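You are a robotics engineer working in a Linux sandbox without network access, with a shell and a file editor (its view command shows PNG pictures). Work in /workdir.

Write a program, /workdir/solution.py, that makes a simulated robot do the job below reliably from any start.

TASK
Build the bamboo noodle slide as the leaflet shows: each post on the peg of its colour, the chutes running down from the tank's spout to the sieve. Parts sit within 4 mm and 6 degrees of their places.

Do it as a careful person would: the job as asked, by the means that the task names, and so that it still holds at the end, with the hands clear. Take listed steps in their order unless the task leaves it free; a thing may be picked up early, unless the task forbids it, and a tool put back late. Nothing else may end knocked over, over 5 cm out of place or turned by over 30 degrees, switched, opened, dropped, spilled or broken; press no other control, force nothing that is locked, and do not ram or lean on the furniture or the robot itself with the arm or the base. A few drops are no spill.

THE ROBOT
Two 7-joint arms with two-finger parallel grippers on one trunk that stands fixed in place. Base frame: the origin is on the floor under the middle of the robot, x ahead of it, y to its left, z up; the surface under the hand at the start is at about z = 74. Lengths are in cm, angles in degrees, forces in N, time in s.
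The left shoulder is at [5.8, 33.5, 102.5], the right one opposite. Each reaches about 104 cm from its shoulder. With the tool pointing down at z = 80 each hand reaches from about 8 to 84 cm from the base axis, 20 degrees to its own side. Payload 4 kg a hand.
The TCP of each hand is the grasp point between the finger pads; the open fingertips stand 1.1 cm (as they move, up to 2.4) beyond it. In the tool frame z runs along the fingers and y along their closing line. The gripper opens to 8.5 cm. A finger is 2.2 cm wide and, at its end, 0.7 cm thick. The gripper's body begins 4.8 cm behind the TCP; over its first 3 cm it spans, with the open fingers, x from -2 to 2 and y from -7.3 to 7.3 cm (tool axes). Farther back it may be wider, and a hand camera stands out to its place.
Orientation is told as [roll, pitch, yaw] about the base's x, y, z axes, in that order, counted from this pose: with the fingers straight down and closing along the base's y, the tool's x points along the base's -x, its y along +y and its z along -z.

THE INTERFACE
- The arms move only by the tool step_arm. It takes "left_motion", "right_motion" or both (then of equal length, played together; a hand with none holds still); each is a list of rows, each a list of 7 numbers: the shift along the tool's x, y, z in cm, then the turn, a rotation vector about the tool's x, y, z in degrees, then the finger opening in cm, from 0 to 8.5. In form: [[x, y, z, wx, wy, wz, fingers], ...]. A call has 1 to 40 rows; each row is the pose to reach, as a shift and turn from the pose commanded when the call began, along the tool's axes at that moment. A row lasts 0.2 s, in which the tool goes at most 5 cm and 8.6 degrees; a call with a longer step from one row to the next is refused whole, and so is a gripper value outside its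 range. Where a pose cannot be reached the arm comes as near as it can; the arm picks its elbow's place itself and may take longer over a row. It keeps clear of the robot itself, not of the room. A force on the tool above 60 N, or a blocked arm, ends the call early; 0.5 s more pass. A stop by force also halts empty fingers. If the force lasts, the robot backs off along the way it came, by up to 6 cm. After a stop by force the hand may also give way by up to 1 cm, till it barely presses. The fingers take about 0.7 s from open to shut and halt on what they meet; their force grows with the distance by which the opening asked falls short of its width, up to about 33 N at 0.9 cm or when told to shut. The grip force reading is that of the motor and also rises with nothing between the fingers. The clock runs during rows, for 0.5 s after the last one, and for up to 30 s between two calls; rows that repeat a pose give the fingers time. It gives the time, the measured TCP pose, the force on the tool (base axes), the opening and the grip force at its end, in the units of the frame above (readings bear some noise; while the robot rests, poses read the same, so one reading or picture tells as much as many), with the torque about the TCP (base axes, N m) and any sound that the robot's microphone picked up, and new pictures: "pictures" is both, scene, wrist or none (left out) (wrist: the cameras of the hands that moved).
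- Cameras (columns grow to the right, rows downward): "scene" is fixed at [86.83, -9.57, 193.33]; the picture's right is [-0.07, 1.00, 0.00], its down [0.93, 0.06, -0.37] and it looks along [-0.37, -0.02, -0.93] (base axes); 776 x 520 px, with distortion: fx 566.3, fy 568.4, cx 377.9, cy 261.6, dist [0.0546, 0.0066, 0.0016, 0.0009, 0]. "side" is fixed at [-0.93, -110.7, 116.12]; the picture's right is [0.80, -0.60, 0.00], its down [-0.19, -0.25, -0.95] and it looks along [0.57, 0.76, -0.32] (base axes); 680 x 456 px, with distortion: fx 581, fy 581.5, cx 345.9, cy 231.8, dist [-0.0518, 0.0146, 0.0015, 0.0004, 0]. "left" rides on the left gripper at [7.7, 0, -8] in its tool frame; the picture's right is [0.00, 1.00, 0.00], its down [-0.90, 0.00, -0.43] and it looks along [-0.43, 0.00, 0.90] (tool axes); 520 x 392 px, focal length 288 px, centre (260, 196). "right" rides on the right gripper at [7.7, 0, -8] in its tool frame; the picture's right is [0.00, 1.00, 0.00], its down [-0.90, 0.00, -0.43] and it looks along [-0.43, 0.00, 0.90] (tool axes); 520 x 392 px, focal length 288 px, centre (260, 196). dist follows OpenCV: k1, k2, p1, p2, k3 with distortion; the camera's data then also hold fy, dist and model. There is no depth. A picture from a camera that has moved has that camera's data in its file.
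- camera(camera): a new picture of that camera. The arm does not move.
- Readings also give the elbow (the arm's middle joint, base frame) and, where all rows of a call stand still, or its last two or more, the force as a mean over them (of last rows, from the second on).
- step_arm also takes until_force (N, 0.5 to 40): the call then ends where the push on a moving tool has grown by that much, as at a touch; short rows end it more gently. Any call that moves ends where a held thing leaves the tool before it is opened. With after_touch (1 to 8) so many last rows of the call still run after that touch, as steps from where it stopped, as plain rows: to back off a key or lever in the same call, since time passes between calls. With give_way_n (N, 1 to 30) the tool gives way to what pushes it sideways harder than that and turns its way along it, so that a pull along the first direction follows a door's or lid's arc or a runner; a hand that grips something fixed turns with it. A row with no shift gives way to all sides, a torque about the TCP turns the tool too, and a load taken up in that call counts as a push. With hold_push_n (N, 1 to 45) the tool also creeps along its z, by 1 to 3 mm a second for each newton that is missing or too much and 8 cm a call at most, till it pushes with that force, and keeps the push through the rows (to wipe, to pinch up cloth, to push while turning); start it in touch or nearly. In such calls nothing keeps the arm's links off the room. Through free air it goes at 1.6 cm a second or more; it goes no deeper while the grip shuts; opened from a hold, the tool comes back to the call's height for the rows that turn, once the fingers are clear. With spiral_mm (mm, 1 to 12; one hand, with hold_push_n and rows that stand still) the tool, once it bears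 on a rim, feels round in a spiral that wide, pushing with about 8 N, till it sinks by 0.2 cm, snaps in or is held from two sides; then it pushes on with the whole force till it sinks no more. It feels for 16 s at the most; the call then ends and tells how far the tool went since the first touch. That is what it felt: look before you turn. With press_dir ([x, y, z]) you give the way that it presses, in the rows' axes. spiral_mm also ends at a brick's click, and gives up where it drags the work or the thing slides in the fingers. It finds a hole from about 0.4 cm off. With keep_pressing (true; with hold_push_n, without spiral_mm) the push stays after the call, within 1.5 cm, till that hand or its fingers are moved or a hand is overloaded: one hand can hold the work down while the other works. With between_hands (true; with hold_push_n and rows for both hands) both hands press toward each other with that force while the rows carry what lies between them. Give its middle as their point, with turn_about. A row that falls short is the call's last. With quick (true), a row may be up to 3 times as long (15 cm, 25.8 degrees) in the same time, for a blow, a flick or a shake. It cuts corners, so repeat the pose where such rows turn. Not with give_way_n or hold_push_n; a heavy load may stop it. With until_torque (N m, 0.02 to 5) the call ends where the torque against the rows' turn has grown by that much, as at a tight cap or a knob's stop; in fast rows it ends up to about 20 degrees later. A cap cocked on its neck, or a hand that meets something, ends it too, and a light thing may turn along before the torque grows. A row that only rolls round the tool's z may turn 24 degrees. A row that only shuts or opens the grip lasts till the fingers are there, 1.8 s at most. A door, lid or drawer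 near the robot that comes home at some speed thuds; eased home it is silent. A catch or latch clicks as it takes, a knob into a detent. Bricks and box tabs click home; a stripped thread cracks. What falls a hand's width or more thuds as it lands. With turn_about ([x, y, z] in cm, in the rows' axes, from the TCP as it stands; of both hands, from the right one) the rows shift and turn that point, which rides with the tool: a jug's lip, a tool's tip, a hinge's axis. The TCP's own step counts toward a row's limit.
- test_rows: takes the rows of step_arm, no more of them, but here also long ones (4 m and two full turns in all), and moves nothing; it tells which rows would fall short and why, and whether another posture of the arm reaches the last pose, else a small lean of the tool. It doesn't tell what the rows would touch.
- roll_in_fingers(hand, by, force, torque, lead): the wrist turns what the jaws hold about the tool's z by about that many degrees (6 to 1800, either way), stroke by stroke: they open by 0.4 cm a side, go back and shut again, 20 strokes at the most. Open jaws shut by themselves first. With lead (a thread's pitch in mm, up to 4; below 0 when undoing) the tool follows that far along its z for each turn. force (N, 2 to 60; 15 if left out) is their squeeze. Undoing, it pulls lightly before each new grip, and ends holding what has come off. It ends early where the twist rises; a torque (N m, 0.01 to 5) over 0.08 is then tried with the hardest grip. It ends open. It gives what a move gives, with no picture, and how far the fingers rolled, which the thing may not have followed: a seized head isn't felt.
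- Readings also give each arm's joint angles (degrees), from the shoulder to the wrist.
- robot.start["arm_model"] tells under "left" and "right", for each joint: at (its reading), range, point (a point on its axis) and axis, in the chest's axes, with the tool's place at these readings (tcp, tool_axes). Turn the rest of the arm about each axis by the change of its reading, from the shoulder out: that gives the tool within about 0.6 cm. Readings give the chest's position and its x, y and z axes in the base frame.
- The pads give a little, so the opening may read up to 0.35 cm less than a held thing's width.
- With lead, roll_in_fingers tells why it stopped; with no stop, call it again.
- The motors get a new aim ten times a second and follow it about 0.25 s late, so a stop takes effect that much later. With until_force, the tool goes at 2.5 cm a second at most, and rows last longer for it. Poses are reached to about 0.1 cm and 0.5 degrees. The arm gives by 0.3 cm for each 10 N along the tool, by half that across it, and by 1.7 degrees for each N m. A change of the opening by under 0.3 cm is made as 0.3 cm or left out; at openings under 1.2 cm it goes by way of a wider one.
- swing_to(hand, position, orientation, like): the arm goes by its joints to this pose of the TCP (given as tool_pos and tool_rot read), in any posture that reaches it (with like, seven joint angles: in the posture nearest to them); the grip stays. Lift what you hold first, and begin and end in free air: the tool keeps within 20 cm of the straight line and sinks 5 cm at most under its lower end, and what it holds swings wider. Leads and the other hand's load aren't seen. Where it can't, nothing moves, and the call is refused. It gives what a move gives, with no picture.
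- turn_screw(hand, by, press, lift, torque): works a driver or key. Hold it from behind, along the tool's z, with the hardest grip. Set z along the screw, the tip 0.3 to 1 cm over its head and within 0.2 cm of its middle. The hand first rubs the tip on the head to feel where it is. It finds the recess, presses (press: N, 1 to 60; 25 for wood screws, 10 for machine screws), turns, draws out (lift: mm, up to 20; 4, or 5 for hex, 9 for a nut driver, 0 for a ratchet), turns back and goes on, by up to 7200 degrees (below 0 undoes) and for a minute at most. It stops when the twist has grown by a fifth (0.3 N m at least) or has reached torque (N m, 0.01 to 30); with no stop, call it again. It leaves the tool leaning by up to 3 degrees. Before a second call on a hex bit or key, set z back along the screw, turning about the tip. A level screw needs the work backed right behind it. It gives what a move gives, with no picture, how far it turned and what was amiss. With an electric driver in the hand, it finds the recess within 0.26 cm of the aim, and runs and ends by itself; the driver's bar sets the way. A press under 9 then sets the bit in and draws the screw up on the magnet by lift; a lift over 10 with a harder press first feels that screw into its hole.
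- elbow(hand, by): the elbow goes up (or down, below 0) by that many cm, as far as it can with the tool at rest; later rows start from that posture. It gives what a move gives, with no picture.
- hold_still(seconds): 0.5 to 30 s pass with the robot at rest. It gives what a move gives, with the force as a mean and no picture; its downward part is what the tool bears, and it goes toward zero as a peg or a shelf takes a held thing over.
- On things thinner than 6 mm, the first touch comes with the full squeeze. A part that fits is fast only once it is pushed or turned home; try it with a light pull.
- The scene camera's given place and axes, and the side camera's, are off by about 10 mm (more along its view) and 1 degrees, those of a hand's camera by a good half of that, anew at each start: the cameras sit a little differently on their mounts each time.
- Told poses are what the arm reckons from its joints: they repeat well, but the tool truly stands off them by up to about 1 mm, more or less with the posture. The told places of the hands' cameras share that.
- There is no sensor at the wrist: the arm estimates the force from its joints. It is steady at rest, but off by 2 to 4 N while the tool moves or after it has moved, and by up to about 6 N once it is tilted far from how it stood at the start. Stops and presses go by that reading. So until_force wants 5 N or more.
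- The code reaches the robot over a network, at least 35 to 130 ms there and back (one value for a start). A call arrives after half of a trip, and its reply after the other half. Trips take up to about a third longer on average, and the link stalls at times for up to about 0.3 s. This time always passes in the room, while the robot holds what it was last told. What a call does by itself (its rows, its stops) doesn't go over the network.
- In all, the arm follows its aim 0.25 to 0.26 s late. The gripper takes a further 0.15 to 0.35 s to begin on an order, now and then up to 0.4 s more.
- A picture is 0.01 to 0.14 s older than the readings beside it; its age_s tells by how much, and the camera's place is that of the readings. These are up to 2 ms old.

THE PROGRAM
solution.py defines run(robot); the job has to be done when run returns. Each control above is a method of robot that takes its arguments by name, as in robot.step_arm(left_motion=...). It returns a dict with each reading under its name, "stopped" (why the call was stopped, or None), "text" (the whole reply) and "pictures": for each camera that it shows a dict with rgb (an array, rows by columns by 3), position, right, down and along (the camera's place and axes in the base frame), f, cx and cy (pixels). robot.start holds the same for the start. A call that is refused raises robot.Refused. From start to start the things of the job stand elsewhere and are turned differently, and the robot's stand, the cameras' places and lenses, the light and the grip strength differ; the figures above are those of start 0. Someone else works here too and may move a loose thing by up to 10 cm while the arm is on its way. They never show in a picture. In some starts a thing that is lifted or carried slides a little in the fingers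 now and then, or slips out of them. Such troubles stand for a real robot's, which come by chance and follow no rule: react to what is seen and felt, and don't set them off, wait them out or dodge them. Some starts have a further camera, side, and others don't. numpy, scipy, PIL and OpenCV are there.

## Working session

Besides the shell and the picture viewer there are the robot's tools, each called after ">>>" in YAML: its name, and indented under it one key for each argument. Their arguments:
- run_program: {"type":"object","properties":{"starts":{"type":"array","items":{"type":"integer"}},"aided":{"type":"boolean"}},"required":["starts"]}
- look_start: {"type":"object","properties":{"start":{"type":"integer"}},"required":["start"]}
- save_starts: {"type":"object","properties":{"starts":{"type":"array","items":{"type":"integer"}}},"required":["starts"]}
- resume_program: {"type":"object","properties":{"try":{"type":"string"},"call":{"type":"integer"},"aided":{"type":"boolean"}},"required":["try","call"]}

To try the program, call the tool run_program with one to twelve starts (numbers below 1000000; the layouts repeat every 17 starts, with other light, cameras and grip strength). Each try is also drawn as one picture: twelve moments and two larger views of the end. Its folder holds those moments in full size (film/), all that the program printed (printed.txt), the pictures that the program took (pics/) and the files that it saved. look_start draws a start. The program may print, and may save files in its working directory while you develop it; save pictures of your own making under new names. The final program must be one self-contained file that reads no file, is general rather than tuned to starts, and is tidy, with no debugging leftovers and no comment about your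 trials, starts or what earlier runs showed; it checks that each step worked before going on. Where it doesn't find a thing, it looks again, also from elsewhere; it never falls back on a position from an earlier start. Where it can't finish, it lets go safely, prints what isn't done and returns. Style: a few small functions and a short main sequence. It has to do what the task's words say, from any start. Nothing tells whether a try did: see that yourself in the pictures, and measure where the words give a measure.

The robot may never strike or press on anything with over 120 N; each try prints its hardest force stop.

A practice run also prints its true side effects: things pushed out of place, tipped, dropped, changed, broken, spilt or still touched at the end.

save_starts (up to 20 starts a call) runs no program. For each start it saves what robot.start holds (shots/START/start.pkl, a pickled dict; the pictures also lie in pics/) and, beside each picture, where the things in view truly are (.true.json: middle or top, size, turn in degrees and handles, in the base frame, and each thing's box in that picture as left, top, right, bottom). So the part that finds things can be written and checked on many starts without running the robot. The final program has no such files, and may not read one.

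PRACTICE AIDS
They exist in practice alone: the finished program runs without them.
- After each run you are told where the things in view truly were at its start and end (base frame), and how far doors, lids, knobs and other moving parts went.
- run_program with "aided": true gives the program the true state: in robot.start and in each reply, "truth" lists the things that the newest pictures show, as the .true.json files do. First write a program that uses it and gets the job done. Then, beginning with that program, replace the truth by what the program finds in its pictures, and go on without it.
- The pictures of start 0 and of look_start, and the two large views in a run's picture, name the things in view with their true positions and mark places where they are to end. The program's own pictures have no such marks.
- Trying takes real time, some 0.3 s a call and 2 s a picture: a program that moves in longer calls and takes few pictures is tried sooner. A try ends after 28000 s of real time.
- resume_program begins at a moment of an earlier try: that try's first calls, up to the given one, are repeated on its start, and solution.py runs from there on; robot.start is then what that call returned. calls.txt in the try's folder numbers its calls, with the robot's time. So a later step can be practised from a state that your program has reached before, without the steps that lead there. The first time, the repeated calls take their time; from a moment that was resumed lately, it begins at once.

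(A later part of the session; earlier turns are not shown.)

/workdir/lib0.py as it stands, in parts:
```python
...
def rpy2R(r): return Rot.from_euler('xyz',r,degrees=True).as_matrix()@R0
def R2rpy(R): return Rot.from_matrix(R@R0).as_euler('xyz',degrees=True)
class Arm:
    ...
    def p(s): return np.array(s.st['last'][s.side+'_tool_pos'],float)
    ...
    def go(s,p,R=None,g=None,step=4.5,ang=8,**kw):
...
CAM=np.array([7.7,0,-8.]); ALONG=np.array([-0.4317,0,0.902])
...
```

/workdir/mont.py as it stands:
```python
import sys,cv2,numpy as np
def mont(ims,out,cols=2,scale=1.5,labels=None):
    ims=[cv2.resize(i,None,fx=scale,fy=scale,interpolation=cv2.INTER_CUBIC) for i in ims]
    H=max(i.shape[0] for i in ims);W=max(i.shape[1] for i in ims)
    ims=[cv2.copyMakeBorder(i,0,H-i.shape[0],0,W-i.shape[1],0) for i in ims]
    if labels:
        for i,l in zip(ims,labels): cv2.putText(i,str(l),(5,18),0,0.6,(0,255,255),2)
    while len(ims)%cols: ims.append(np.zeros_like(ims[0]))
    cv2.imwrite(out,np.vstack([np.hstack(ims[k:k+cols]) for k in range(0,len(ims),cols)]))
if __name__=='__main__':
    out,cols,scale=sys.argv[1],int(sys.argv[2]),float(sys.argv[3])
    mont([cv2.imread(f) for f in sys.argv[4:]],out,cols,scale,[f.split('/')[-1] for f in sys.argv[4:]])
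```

View /workdir/v/b.png

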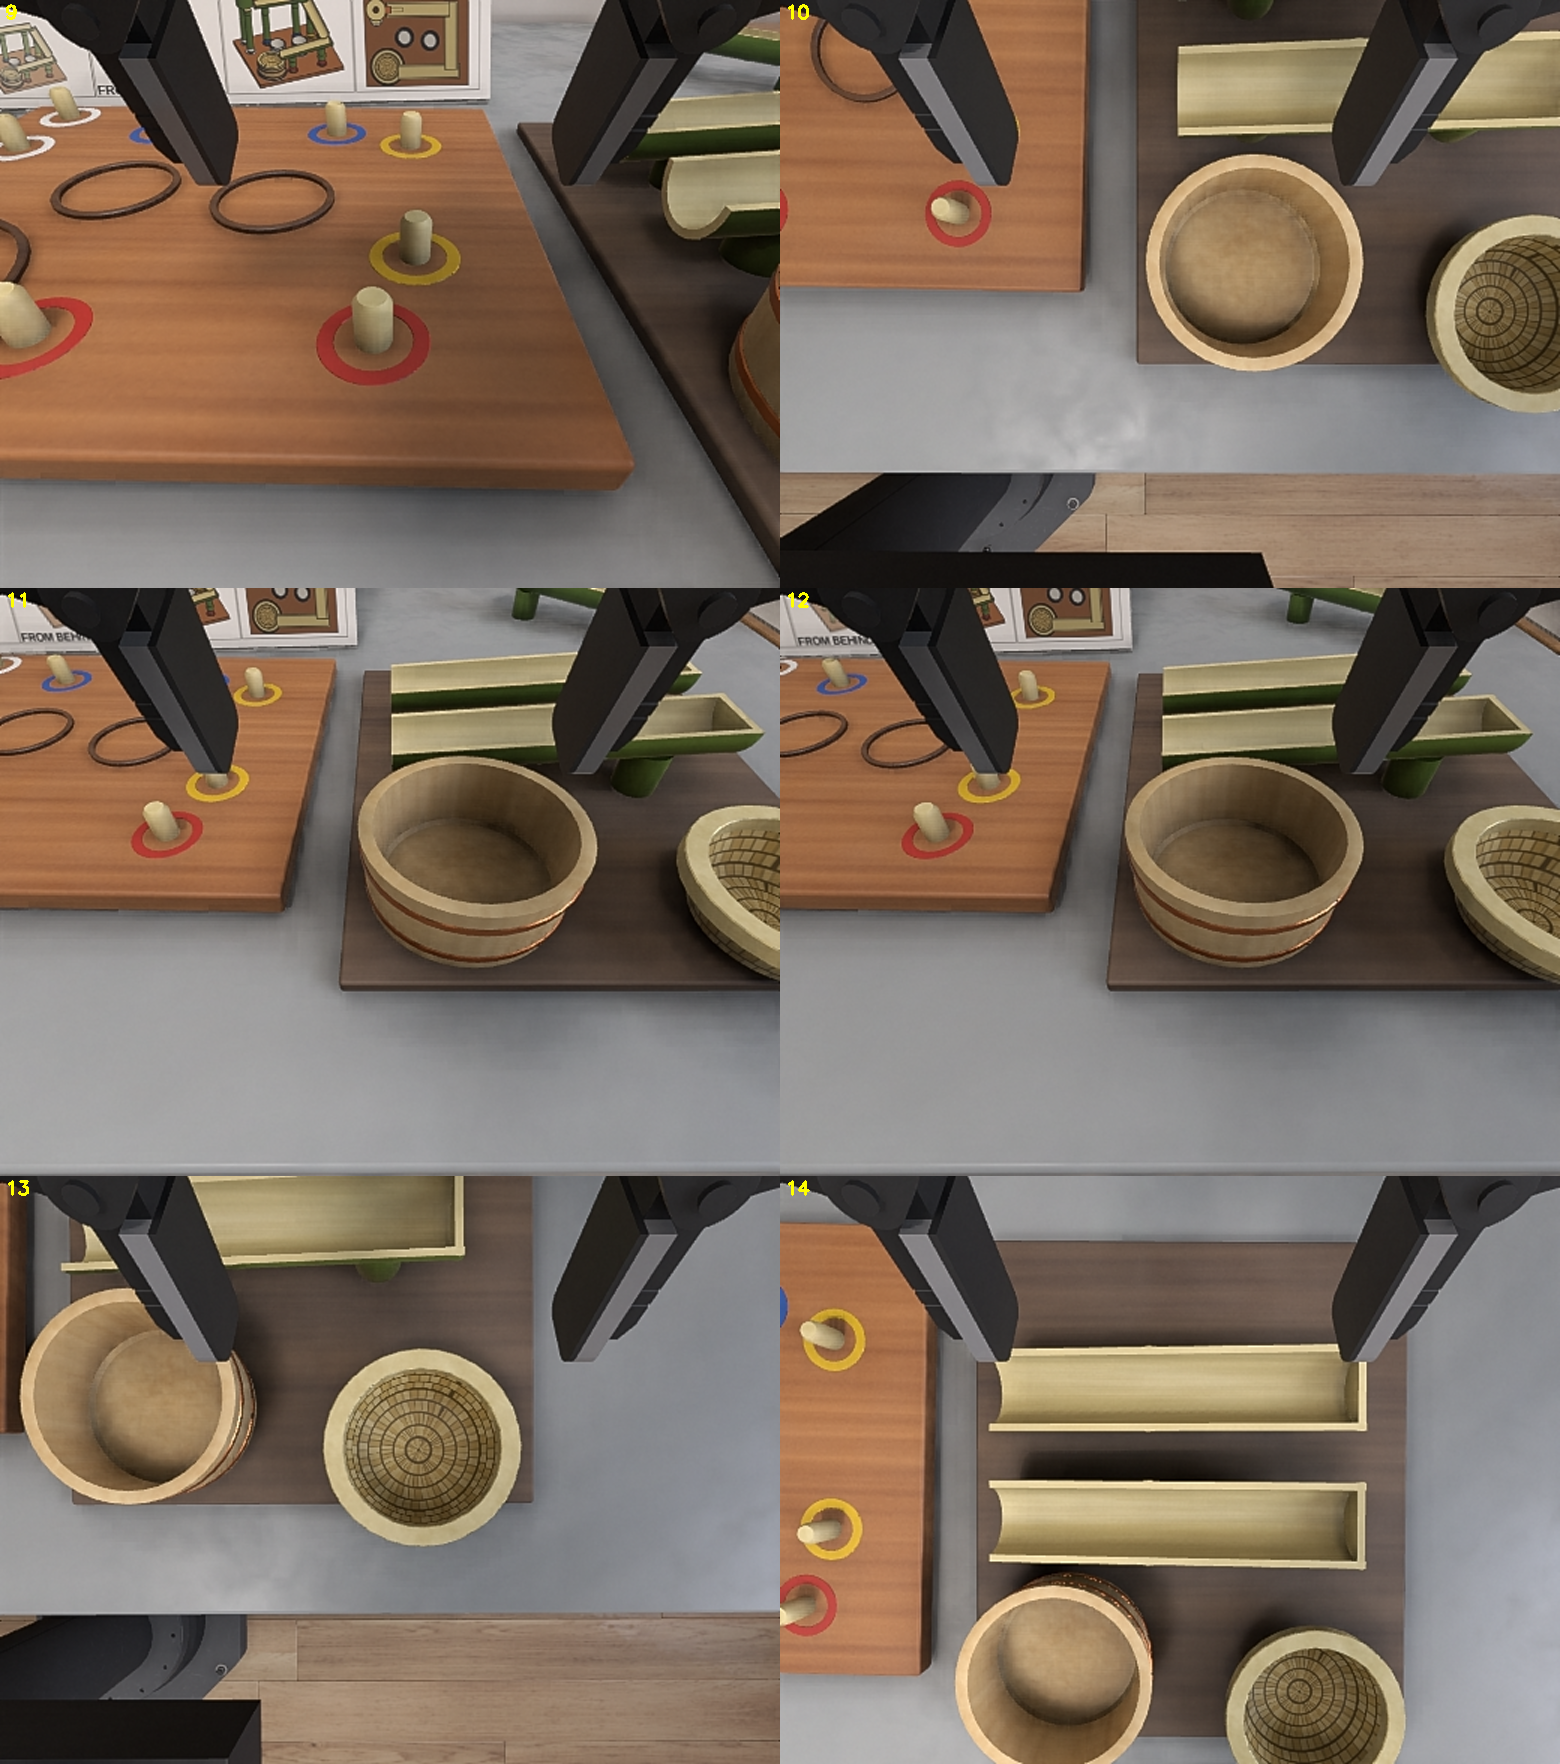

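View /workdir/v/c.png

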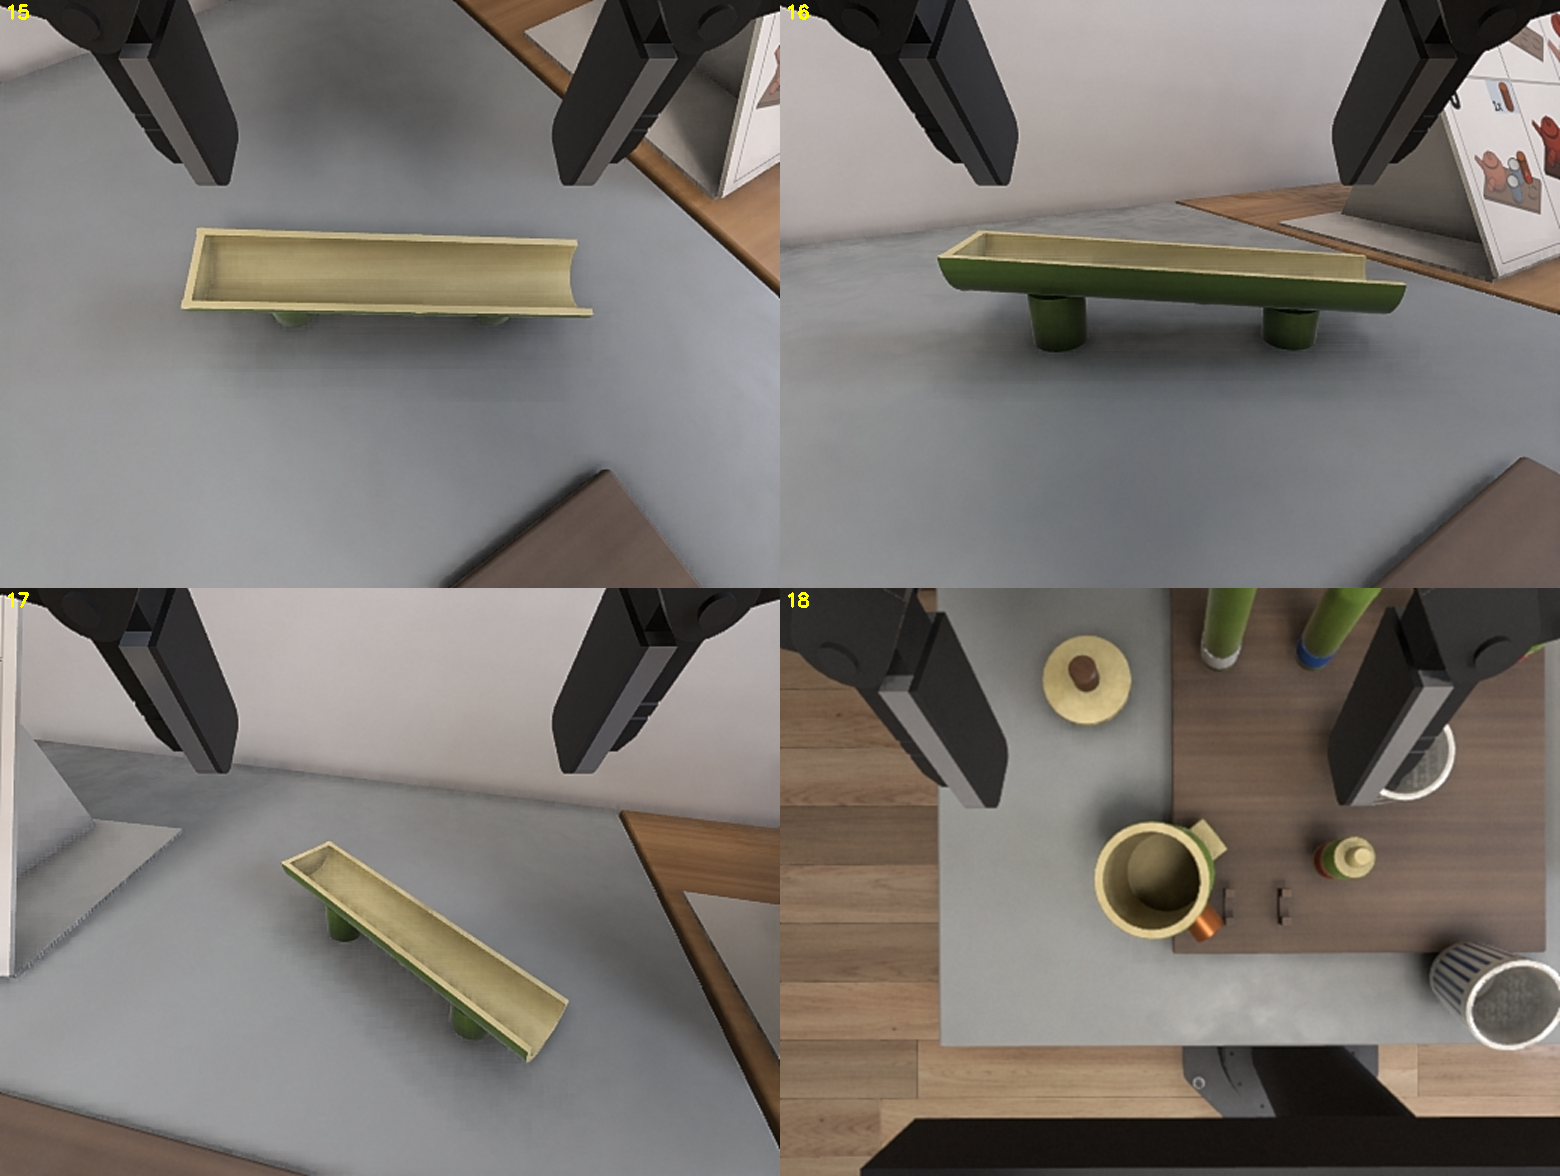

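View /workdir/v/d.png

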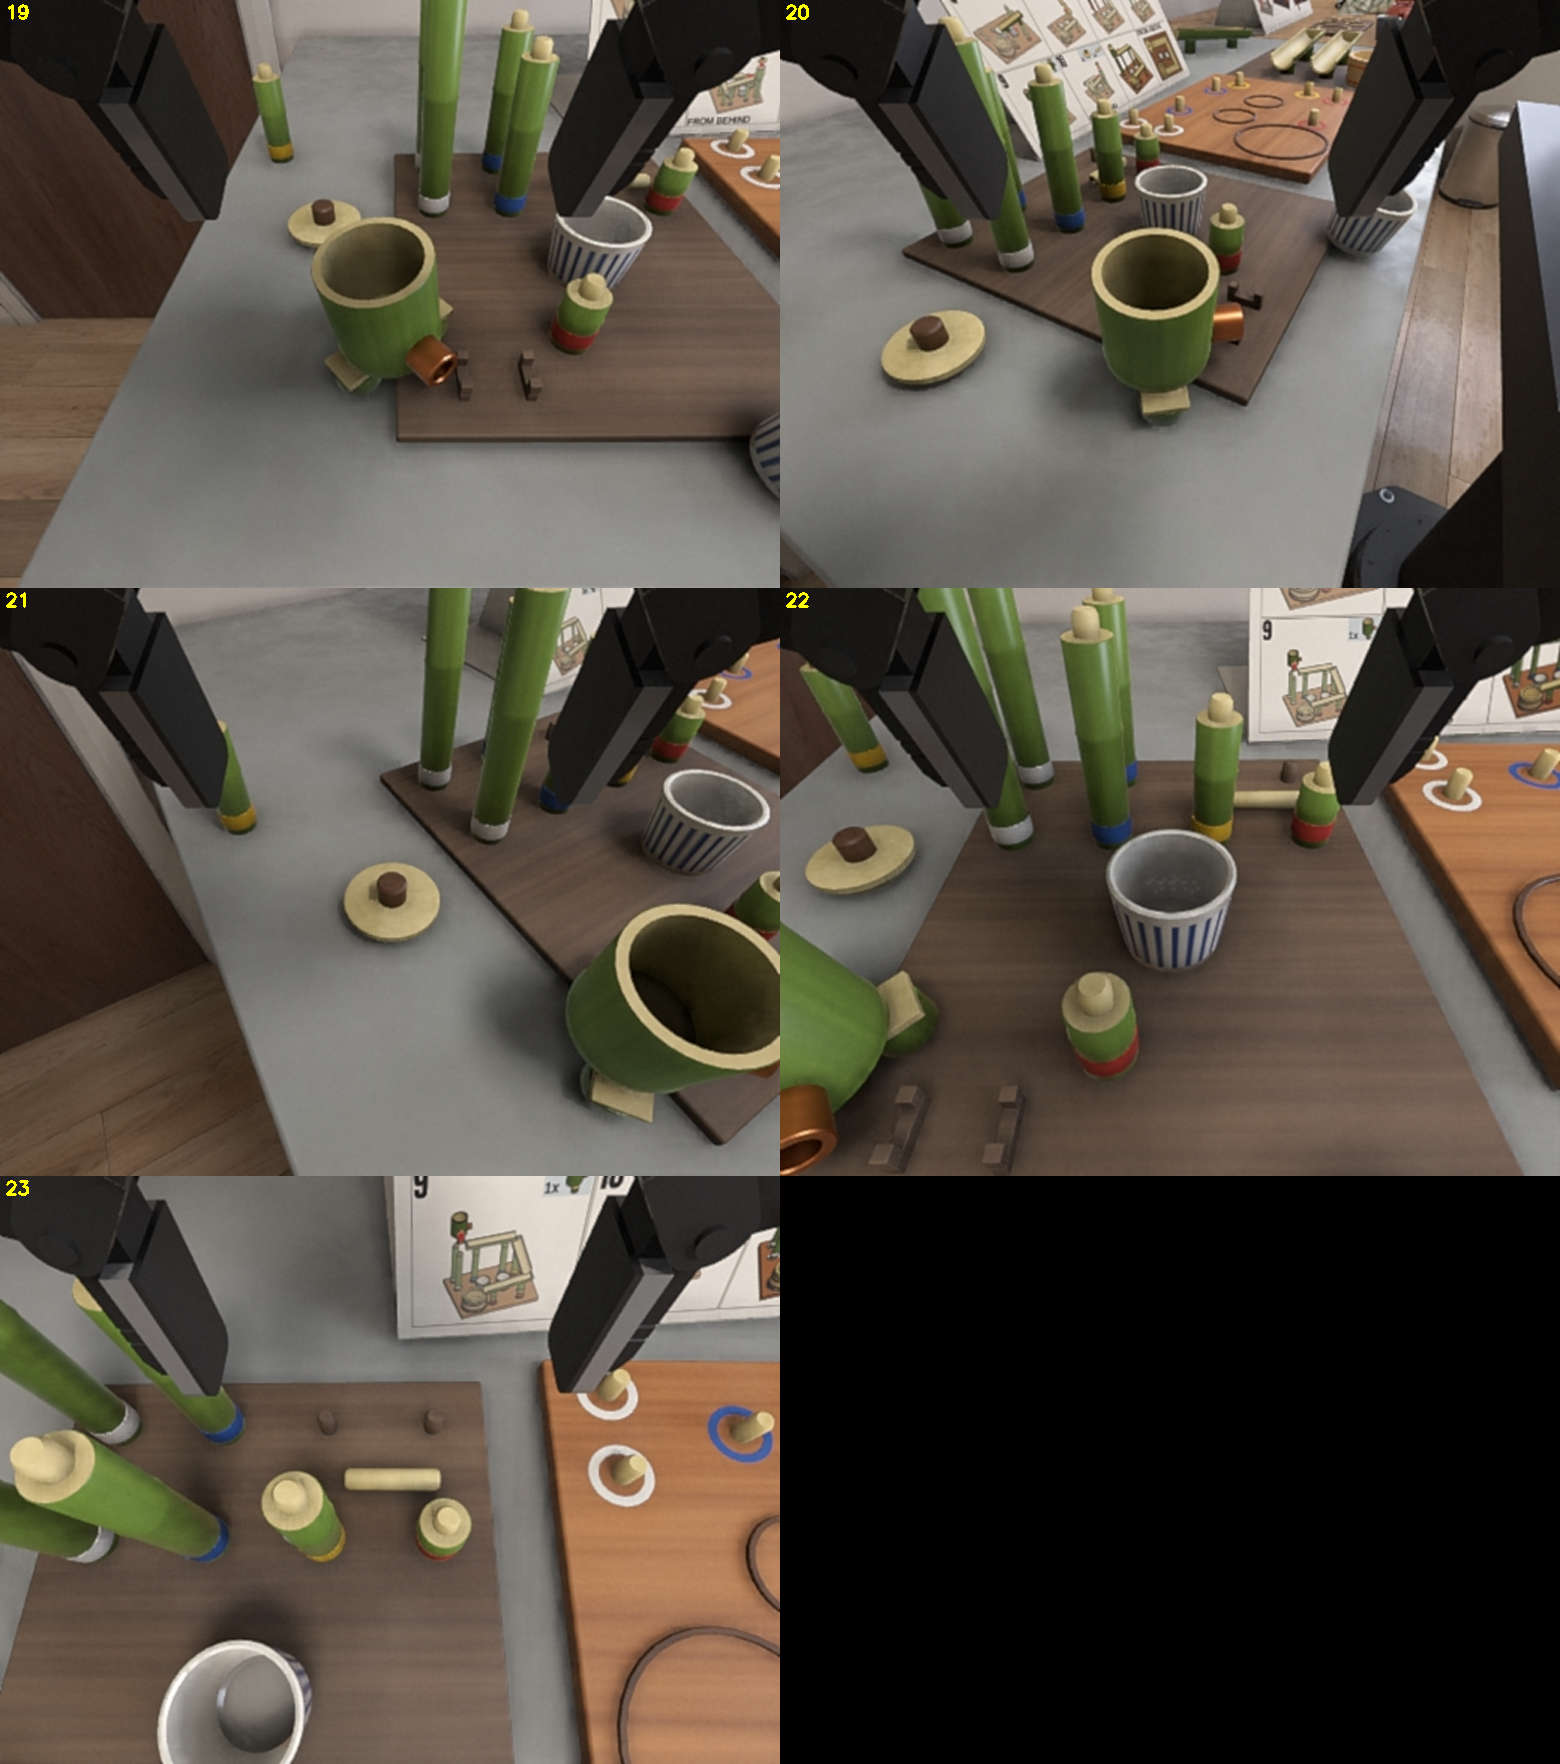

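```bash
cd /workdir; python3 -c "
import pickle, numpy as np
from scipy.spatial.transform import Rotation as Rot
for s in (0,2,5,15):
  d=pickle.load(open(f'shots/{s}/start.pkl','rb'))
  for side in ('left','right'):
    m=d['arm_model'][side]
    P=np.array(m['point']);A=np.array(m['axis']);q=np.array(m['at']); tcp=np.array(m['tcp']); X=np.array(m['tool_axes']).T
    for j in range(6,-1,-1):
        R=Rot.from_rotvec(A[j]/np.linalg.norm(A[j])*-q[j],degrees=True).as_matrix()
        P[j+1:]=(P[j+1:]-P[j])@R.T+P[j];A[j+1:]=A[j+1:]@R.T;tcp=R@(tcp-P[j])+P[j];X=R@X
    np.set_printoptions(precision=2,suppress=True,linewidth=200)
    print(s,side,P.ravel(),'\n  ',A.ravel(),tcp,X.ravel())
"

```

```text
0 left [  6.    33.   -12.84   6.    33.54   0.     6.    34.18  21.04   6.    33.54  42.07   5.99  32.9   62.92   5.99  32.88  73.51   5.99  32.87  90.26] 
   [ 0.  0. -1. -0.  1.  0. -0. -0.  1.  0.  1.  0. -0.  0.  1.  0.  1. -0. -0. -0.  1.] [  5.99  32.87 104.46] [-1. -0. -0.  0. -1. -0. -0. -0.  1.]
0 right [  6.   -33.   -12.84   6.   -33.54   0.     6.   -34.17  21.04   6.   -33.54  42.08   6.   -32.9   62.91   6.   -32.89  73.51   5.99 -32.86  90.26] 
   [ 0.  0.  1. -0.  1.  0.  0. -0. -1. -0.  1. -0.  0.  0. -1. -0.  1. -0.  0.  0. -1.] [  5.99 -32.86 104.46] [-1.  0. -0. -0. -1. -0. -0. -0.  1.]
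2 left [  6.    33.   -12.84   6.    33.54   0.     6.    34.17  21.04   6.    33.54  42.08   6.    32.9   62.92   6.    32.89  73.51   6.    32.86  90.26] 
   [ 0.  0. -1. -0.  1.  0. -0.  0.  1.  0.  1.  0.  0. -0.  1.  0.  1.  0. -0. -0.  1.] [  6.    32.86 104.46] [-1. -0. -0.  0. -1. -0. -0. -0.  1.]
2 right [  6.   -33.   -12.84   6.   -33.54   0.     6.   -34.17  21.04   5.99 -33.54  42.08   5.99 -32.91  62.93   6.   -32.89  73.52   6.   -32.87  90.26] 
   [ 0.  0.  1.  0.  1.  0. -0. -0. -1.  0.  1.  0.  0.  0. -1.  0.  1.  0. -0.  0. -1.] [  5.99 -32.88 104.47] [-1. -0.  0.  0. -1. -0.  0. -0.  1.]
5 left [  6.    33.   -12.84   6.    33.53   0.     6.    34.17  21.04   6.    33.53  42.08   6.    32.9   62.92   5.99  32.88  73.52   5.99  32.86  90.27] 
   [ 0.  0. -1.  0.  1.  0.  0. -0.  1.  0.  1.  0.  0.  0.  1.  0.  1. -0.  0.  0.  1.] [  5.99  32.86 104.48] [-1. -0.  0.  0. -1.  0.  0.  0.  1.]
5 right [  6.   -33.   -12.84   6.   -33.53   0.     6.   -34.17  21.04   6.   -33.54  42.07   6.   -32.9   62.92   6.   -32.88  73.51   6.   -32.87  90.26] 
   [ 0.  0.  1. -0.  1.  0. -0.  0. -1.  0.  1.  0. -0.  0. -1.  0.  1.  0. -0.  0. -1.] [  6.   -32.87 104.46] [-1.  0.  0. -0. -1. -0.  0. -0.  1.]
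15 left [  6.    33.   -12.84   6.    33.54   0.     6.    34.17  21.04   6.    33.53  42.07   5.99  32.9   62.92   5.99  32.88  73.51   5.99  32.87  90.25] 
   [ 0.  0. -1.  0.  1.  0. -0. -0.  1.  0.  1. -0. -0.  0.  1.  0.  1. -0. -0.  0.  1.] [  5.98  32.87 104.46] [-1. -0. -0.  0. -1.  0. -0.  0.  1.]
15 right [  6.   -33.   -12.84   6.   -33.54  -0.     6.   -34.17  21.03   5.99 -33.53  42.08   5.99 -32.89  62.92   6.   -32.87  73.52   6.01 -32.85  90.26] 
   [ 0.  0.  1. -0.  1.  0.  0. -0. -1.  0.  1. -0.  0. -0. -1.  0.  1. -0.  0. -0. -1.] [  6.01 -32.85 104.47] [-1. -0. -0.  0. -1.  0. -0.  0.  1.]
```

```bash
cd /workdir; cat >> lib0.py <<'EOF'
SIGN={'left':np.array([-1,1,1,1,1,1,1.]),'right':np.array([1,1,-1,1,-1,1,-1.])}
LIM=np.array([175,126,175,145,175,117,175.])
def rz(a):c,s=np.cos(a),np.sin(a);return np.array([[c,-s,0],[s,c,0],[0,0,1]])
def ry(a):c,s=np.cos(a),np.sin(a);return np.array([[c,0,s],[0,1,0],[-s,0,c]])
def ik(side,p,R,psi=20):
    sg=1 if side=='left' else -1
    S=np.array([6,33.5*sg,102.5]);a,b=42.08,31.44
    W=np.array(p)-30.95*R[:,2];d=np.linalg.norm(W-S);n=(W-S)/d
    if d>a+b-0.3:return None
    x=(a*a-b*b+d*d)/(2*d);h=np.sqrt(a*a-x*x)
    up=np.array([0,0,1.])-n*n[2];up/=np.linalg.norm(up);out=np.cross(up,n)*sg
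    E=S+n*x+h*(up*np.cos(np.radians(psi))+out*np.sin(np.radians(psi)))
    u=(E-S)/a;f=(W-E)/b
    q1=np.arctan2(u[1],u[0]);q2=np.arccos(u[2]);M=rz(q1)@ry(q2);g=M.T@f
    q3=np.arctan2(g[1],g[0]);q4=np.arccos(g[2]);M=M@rz(q3)@ry(q4)
    N=M.T@R@np.diag([-1,-1,1.])
    q5=np.arctan2(N[1,2],N[0,2]);q6=np.arccos(N[2,2]);q7=np.arctan2(N[2,1],-N[2,0])
    return np.degrees([q1,q2,q3,q4,q5,q6,q7])*SIGN[side]
def swing(A,p,R,psi=20):
    q=ik(A.side,p,R,psi); t0=A.st['last']['time_s']
    try:
        o=A.r.swing_to(hand=A.side,position=[float(v) for v in p],orientation=[float(v) for v in R2rpy(R)],like=[float(v) for v in q])
    except A.r.Refused as e:
        print('refused',A.side,np.round(p),np.round(q),e);return None
    A.st['last']=o
    print('swing',A.side,np.round(q),o[A.side+'_joint angles'],'err',np.round(A.p-p,2),round(np.degrees(Rot.from_matrix(A.R.T@R).magnitude()),2),'dt',round(o['time_s']-t0,1),o['stopped'])
    return o
EOF
cat lib0.py > solution.py; cat >> solution.py <<'EOF'
def run(robot):
    st={'last':robot.start}
    A=Arm(robot,'right',st); L=Arm(robot,'left',st)
    log=[]
    def shot(name,cam='left'):
        c=robot.camera(camera=cam)['pictures'][cam]; log.append((name,cam,c,{k:v for k,v in st['last'].items() if k not in('pictures','truth')}))
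    swing(L,[45,30,115],rpy2R([0,0,0]))
    R=rpy2R([0,-64.4,-90])
    swing(L,np.array([42,14,112])-R@CAM,R)
    for yaw in (0,-90,-180):
        swing(A,[42,-16,102],rpy2R([0,0,yaw]))
        for g in ((8.5,5,2.3,0) if yaw==-90 else (8.5,)):
            A.go(A.p,g=g); shot(f'g{yaw}_{g}')
            if yaw==-90: shot(f'own{g}','right')
        A.go(A.p,g=8.5)
    # post
    swing(A,[37.2,-10,100],rpy2R([0,0,-90]))
    swing(L,[45,45,115],rpy2R([0,0,0]))
    swing(A,[37.2,14.3,95],rpy2R([0,0,-180-20]))
    A.go(A.p,g=4.5)
    A.go([37.2,14.3,78.6],step=2); shot('postopen','right')
    o=A.go(A.p,g=0); print(o['text'])
    A.go([37.2,14.3,98],step=3); shot('post','right')
    swing(A,[42,-10,105],rpy2R([0,0,-180]))
    swing(L,np.array([42,14,105])-R@CAM,R)
    shot('postside')
    swing(A,[42,-3,105],rpy2R([90,0,0])@Rot.from_euler('z',0,degrees=True).as_matrix()); shot('postbottom'); shot('post','right')
    pickle.dump(log,open('exp.pkl','wb'))
EOF
```

```text
(no output)
```

>>> run_program:
  starts: [0]
  aided: true

```text
start 0: the program ran to its end; ended at 71 s after 39 calls; force stops 0; side effects: slide red1 is still touched; picture: runs/004_start0/film.png
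truly, at the start (base frame, cm): noodle slide base middle [48.6, -19.4, 75.7], turned -91.0 degrees; red-banded bamboo post middle [51.0, 3.0, 77.3], turned -90.0 degrees; red-banded bamboo post middle [37.2, 14.3, 77.3], turned -138.0 degrees; yellow-banded bamboo post middle [51.0, 9.2, 79.2], turned -90.0 degrees; yellow-banded bamboo post middle [61.6, 36.2, 78.4], turned -4.0 degrees; blue-banded bamboo post middle [51.0, 15.4, 81.1], turned -90.0 degrees; blue-banded bamboo post middle [57.8, 15.4, 81.1], turned -90.0 degrees; white-banded bamboo post middle [51.0, 21.6, 82.8], turned -90.0 degrees; white-banded bamboo post middle [57.8, 21.6, 82.8], turned -90.0 degrees; bamboo chute middle [44.6, -49.6, 77.2], turned 90.0 degrees; bamboo chute middle [51.4, -49.6, 77.2], turned 90.0 degrees; bamboo chute middle [73.7, -59.7, 76.4], turned -122.0 degrees; bamboo water tank middle [35.6, 24.9, 78.5], turned -142.0 degrees; cane spout middle [54.3, 5.4, 75.4], turned -91.0 degrees; tank lid middle [49.2, 30.4, 75.3], turned -135.0 degrees; striped dipping cup middle [43.2, 11.7, 77.1], turned -90.0 degrees
truly, at the end (base frame, cm): noodle slide base middle [48.6, -19.4, 75.7], turned -91.0 degrees; red-banded bamboo post middle [51.0, 3.0, 77.3], turned -90.0 degrees; red-banded bamboo post middle [41.9, -10.0, 103.7], turned -118.0 degrees; yellow-banded bamboo post middle [51.0, 9.2, 79.2], turned -90.0 degrees; yellow-banded bamboo post middle [61.6, 36.2, 78.4], turned -4.0 degrees; blue-banded bamboo post middle [51.0, 15.4, 81.1], turned -90.0 degrees; blue-banded bamboo post middle [57.8, 15.4, 81.1], turned -90.0 degrees; white-banded bamboo post middle [51.0, 21.6, 82.8], turned -90.0 degrees; white-banded bamboo post middle [57.8, 21.6, 82.8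], turned -90.0 degrees; bamboo chute middle [44.6, -49.6, 77.2], turned 90.0 degrees; bamboo chute middle [51.4, -49.6, 77.2], turned 90.0 degrees; bamboo chute middle [73.7, -59.7, 76.4], turned -122.0 degrees; bamboo water tank middle [35.6, 24.9, 78.5], turned -142.0 degrees; cane spout middle [54.3, 5.4, 75.4], turned -91.0 degrees; tank lid middle [49.2, 30.4, 75.3], turned -135.0 degrees; striped dipping cup middle [43.2, 11.7, 77.1], turned -90.0 degrees
swing left [-35.  16. -57.  76.  13.  95. 161.] [-34.4, 17.2, -55.3, 74.3, 14.2, 95.3, 161.7] err [0.03 0.03 0.04] 0.2 dt 1.5 None
swing left [-43.  19. -59. 107. -56.  59. -74.] [-40.3, 19.5, -55.6, 105.5, -55.8, 60.8, -73.6] err [-0.01  0.01 -0.05] 0.2 dt 12.5 None
swing right [-13.  20. -53.  95.  17.  73. 137.] [-12.2, 21.3, -51.8, 94.0, 17.4, 73.3, 137.1] err [-0.03  0.    0.02] 0.14 dt 2.0 None
swing right [-13.  20. -53.  95.  17.  73.  47.] [-13.2, 21.7, -53.2, 94.0, 17.9, 73.5, 46.7] err [-0.01 -0.02  0.01] 0.17 dt 5.3 None
swing right [-13.  20. -53.  95.  17.  73. -43.] [-13.4, 21.8, -53.6, 94.0, 18.0, 73.4, -43.1] err [-0.01  0.01  0.03] 0.33 dt 5.3 None
swing right [ -3.  20. -54.  99.  17.  69.  35.] [-2.6, 21.3, -52.9, 98.3, 18.2, 69.5, 35.0] err [0.04 0.   0.04] 0.17 dt 4.7 None
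swing left [ -52.   17.  -52.   73.   14.   96. -177.] [-45.9, 17.2, -41.9, 71.3, 11.4, 95.6, -173.4] err [-0.01  0.02  0.07] 0.1 dt 5.8 None
swing right [ 43.  42. -28.  67.  19.  76. -90.] [42.1, 42.4, -29.0, 67.1, 19.5, 75.1, -89.3] err [-0.02 -0.05 -0.05] 0.3 dt 7.0 None
time_s: 59.2
left_tool_pos: [45.01, 45.02, 114.98]
left_tool_rot: [0.0, 0.0, -0.1]
left_contact_force: [0.5, 1.6, -0.5]
left_mean force: [0.44, 1.48, -0.59]
left_torque: [-0.2, 0.26, 0.09]
left_gripper_width: 8.51
left_grip_force: 0.1
left_joint angles: [-46.0, 17.2, -41.8, 71.4, 11.4, 95.5, -173.4]
left_elbow: [13.9, 42.08, 142.8]
right_tool_pos: [37.29, 14.28, 78.63]
right_tool_rot: [0.0, -0.2, 160.2]
right_contact_force: [1.9, -0.8, 0.6]
right_mean force: [1.92, -0.75, 0.55]
right_torque: [0.25, 0.16, 0.02]
right_gripper_width: 2.37
right_grip_force: 33.0
right_joint angles: [43.0, 53.3, -25.2, 78.2, 24.7, 53.9, -93.7]
right_elbow: [31.01, -10.5, 127.91]
right joints allow a turn about the tool's z of: [140.0, -290.0]
chest position: [-0.01, 0.02, 102.48]
chest axes: [[1.0, 0.0, 0.0], [0.0, 1.0, 0.0], [0.0, 0.0, 1.0]]
swing right [  1.  22. -47.  85.  16.  80. -49.] [0.7, 22.8, -46.9, 84.6, 16.8, 79.9, -48.4] err [ 0.01 -0.08  0.09] 0.2 dt 2.9 None
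swing left [-34.  23. -49. 114. -61.  54. -61.] [-33.2, 24.5, -47.7, 113.1, -60.2, 54.4, -60.7] err [0. 0. 0.] 0.27 dt 6.5 None
refused right [ 42  -3 105] [ -22.   43.  -30.  123.  -85.   71. -108.] it found no way there; nothing moved
```

```bash
cd /workdir; ls -la --time-style=full-iso runs/004_start0 runs/004_start0/pics | awk '{print $7,$9}' | head -20; python3 -c "
import pickle
from mont import *
log=pickle.load(open('runs/004_start0/exp.pkl','rb'))
ims=[c['rgb'][::-1,::-1,::-1].copy() for n,s,c,o in log]
print([l[0] for l in log])
ix=[0,1,3,5,7,9]
mont([ims[i][0:330,100:420] for i in ix],'v/a.png',3,1.6,[log[i][0] for i in ix])
ix=[2,4,6,8,10,11,12]
mont([ims[i] for i in ix],'v/b.png',3,1,[log[i][0] for i in ix])
"
```

```text
 
 
11:52:17.384426075 .
11:50:33.080422263 ..
00:00:00.000000000 calls.txt
11:51:55.040425259 exp.pkl
11:52:17.360426075 film
00:00:00.000000000 film.png
11:51:55.017835358 pics
11:51:53.636499941 printed.txt
11:50:33.088521432 solution.py
 
 
 
11:51:55.017835358 .
11:52:17.384426075 ..
00:00:00.000000000 000_left.json
00:00:00.000000000 000_left.png
00:00:00.000000000 000_right.json
00:00:00.000000000 000_right.png
['g0_8.5', 'g-90_8.5', 'own8.5', 'g-90_5', 'own5', 'g-90_2.3', 'own2.3', 'g-90_0', 'own0', 'g-180_8.5', 'postopen', 'post', 'postside', 'postbottom', 'post']
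```

View /workdir/v/a.png

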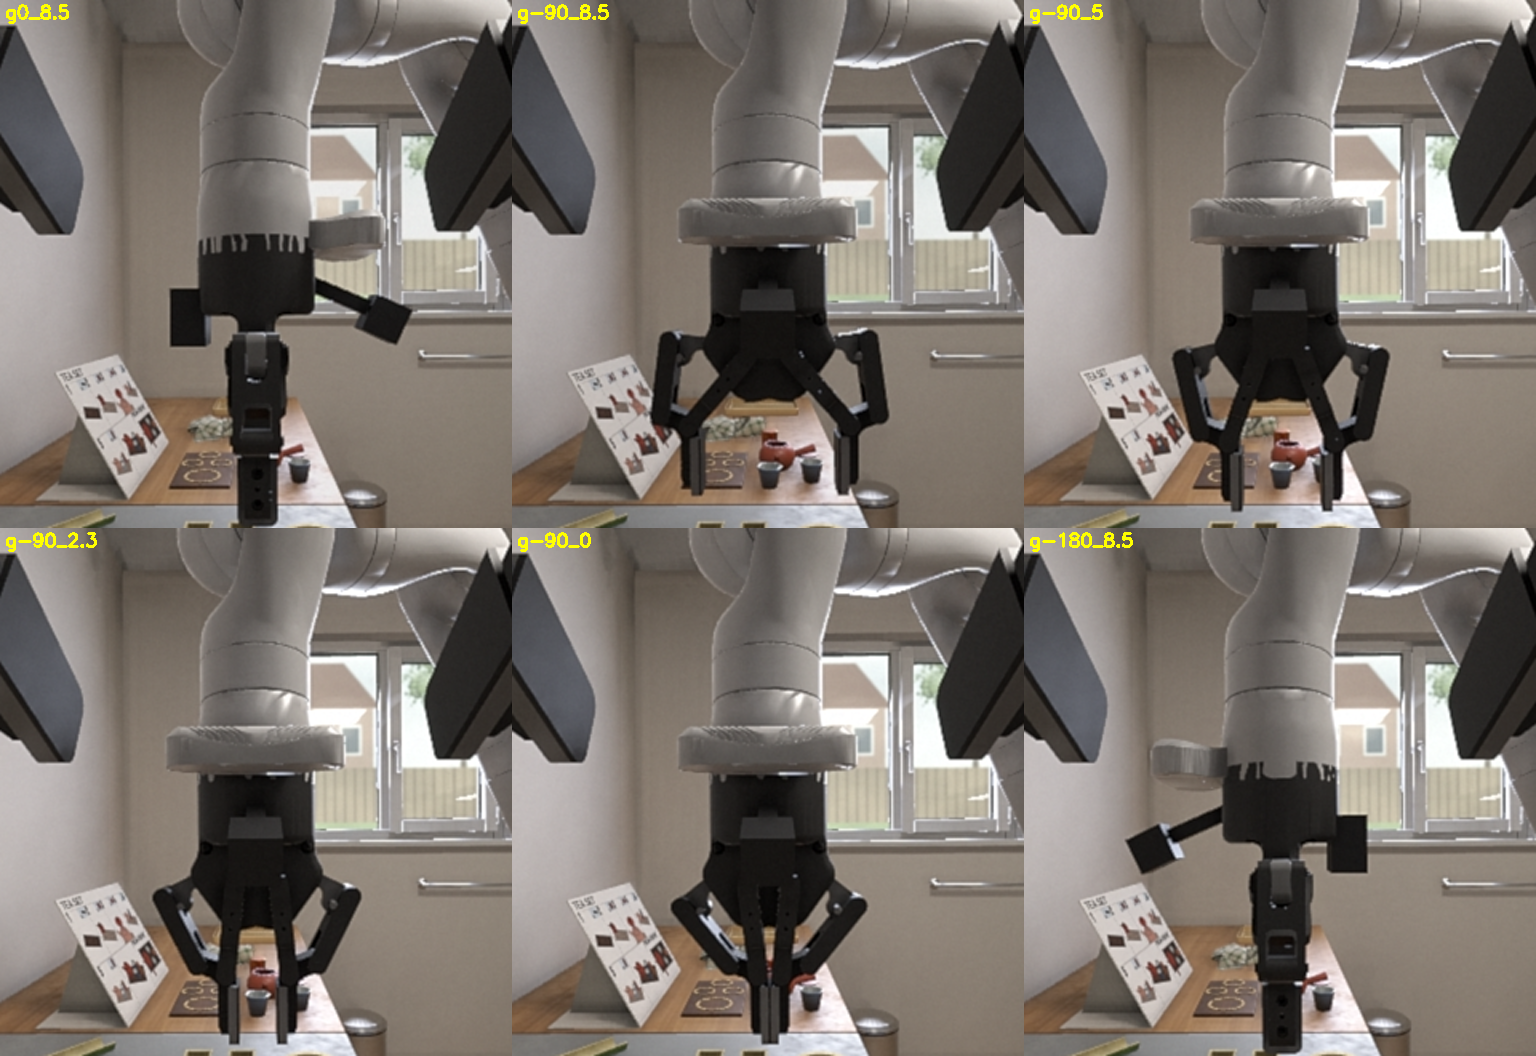

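View /workdir/v/b.png

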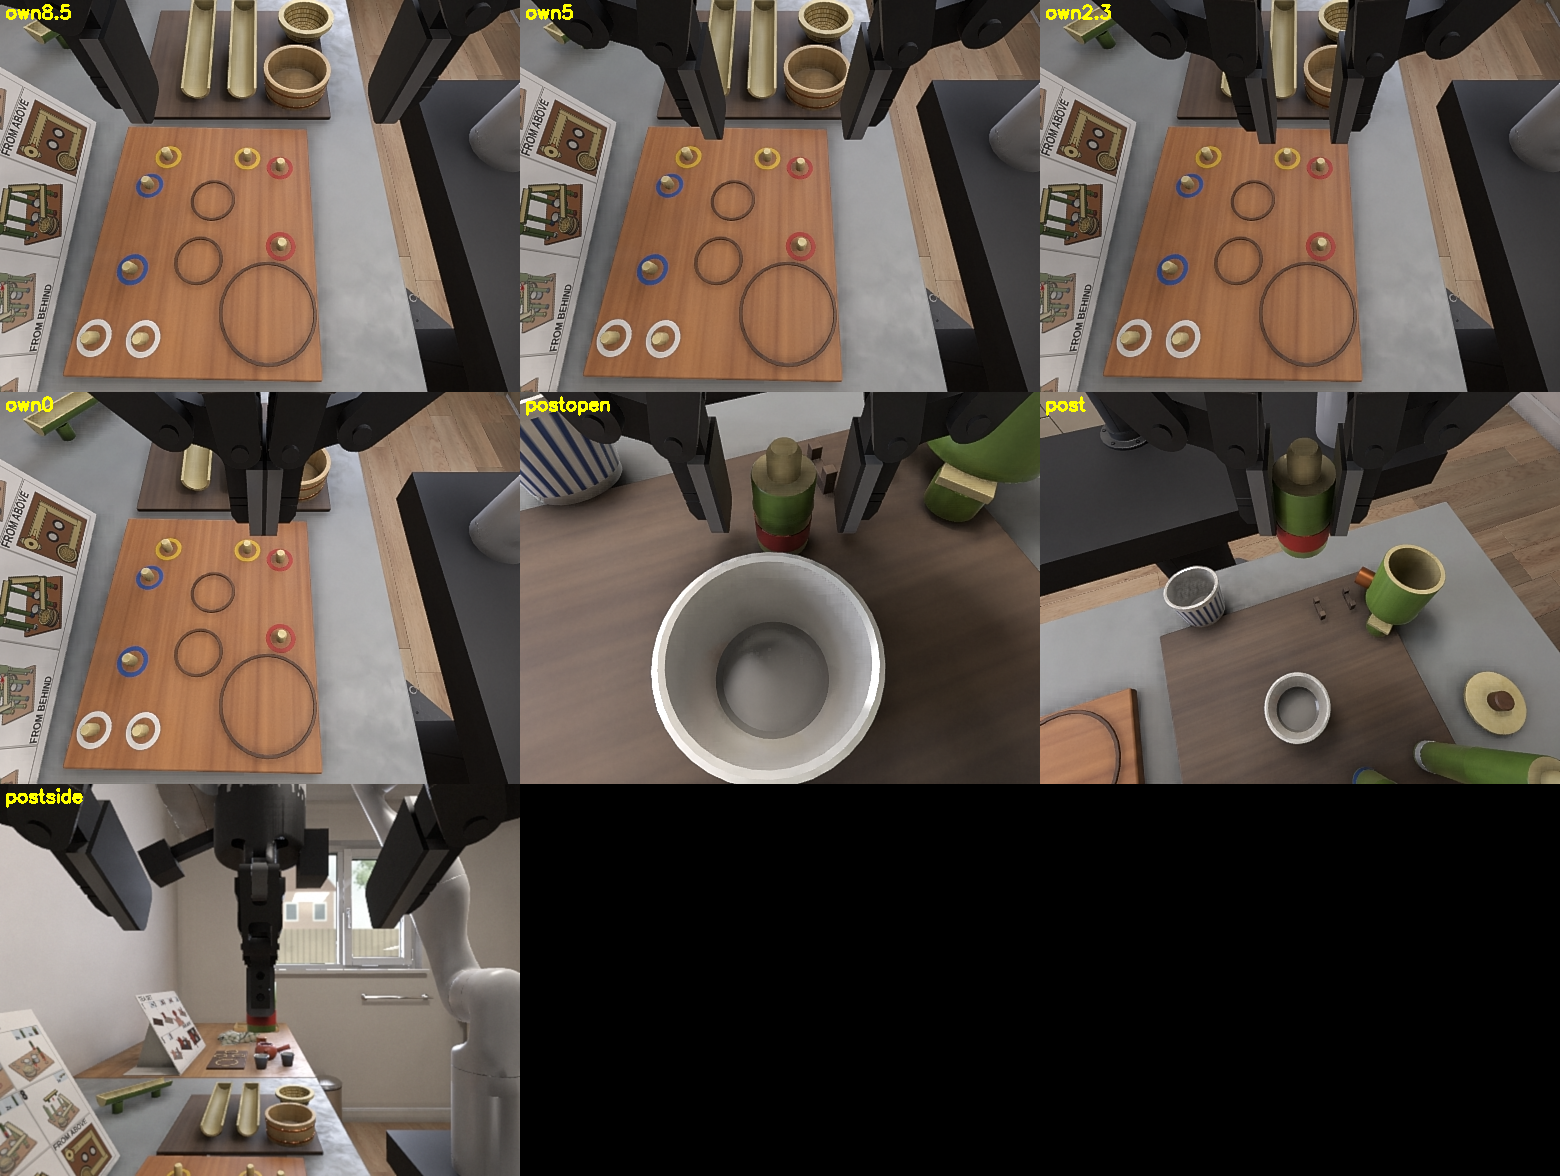

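```bash
cd /workdir; cat >> lib0.py <<'EOF'
def swivel(side,o):
    sg=1 if side=='left' else -1
    S=np.array([6,33.5*sg,102.5]);R=rpy2R(o[side+'_tool_rot']);W=np.array(o[side+'_tool_pos'])-30.95*R[:,2]
    n=(W-S)/np.linalg.norm(W-S);up=np.array([0,0,1.])-n*n[2];up/=np.linalg.norm(up);out=np.cross(up,n)*sg
    e=np.array(o[side+'_elbow'])-S
    return round(np.degrees(np.arctan2(e@out,e@up)))
EOF
cat lib0.py > solution.py; cat >> solution.py <<'EOF'
def run(robot):
    t0=time.time()
    st={'last':robot.start}
    A=Arm(robot,'right',st); L=Arm(robot,'left',st)
    log=[]
    b=np.array([t for t in robot.start['truth']['things'] if 'base' in t['name']][0]['centre']) if isinstance(robot.start['truth'],dict) else np.array([t for t in robot.start['truth'] if 'base' in t['name']][0]['centre'])
    def shot(X,name,p,R):
        o=X.go(p,R,pictures='wrist')
        log.append((name,X.side,o['pictures'][X.side],{k:v for k,v in o.items() if k not in('pictures',)}))
        print(name,X.side,np.round(X.p-p,1),o[X.side+'_joint angles'],swivel(X.side,o),o['time_s'])
    def view(X,name,cam,az,off):
        R=rpy2R([0,-(off-25.6),az]); shot(X,name,np.array(cam)-R@CAM,R)
    def at(X,name,az,off,d,dy=0):
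        R=rpy2R([0,-(off-25.6),az]); shot(X,name,b+[0,dy,0]-R@ALONG*d-R@CAM,R)
    print(swivel('left',robot.start),swivel('right',robot.start))
    L.go(L.p+[0,0,6]);L.go([36,48,112],rpy2R([0,0,0]))
    A.go([A.p[0],A.p[1],112])
    for cam,az,off in [((32,-15,120),0,14),((32,-42,120),0,14),((32,-66,120),0,14),((54,-58,120),0,14),((54,-30,120),0,14)]:
        view(A,'survey',cam,az,off)
    at(A,'calib',0,15,40); at(A,'calib',-90,25,38); at(A,'calib',-179,20,42)
    A.go([40,-45,112],rpy2R([0,0,-90]));A.go([36,-58,112],rpy2R([0,0,0]))
    for cam,az,off in [((32,34,120),0,14),((54,30,120),0,14),((52,4,120),0,14),((32,6,120),0,14)]:
        view(L,'survey',cam,az,off)
    at(L,'calib',-30,35,42,3); at(L,'calib',-90,30,42,3); at(L,'calib',-140,30,42,3)
    L.go([36,30,112],rpy2R([0,0,-90]))
    log.append(('scene','scene',robot.camera(camera='scene')['pictures']['scene'],None))
    pickle.dump(log,open('exp.pkl','wb'))
    print('real',time.time()-t0)
EOF
```

```text
(no output)
```

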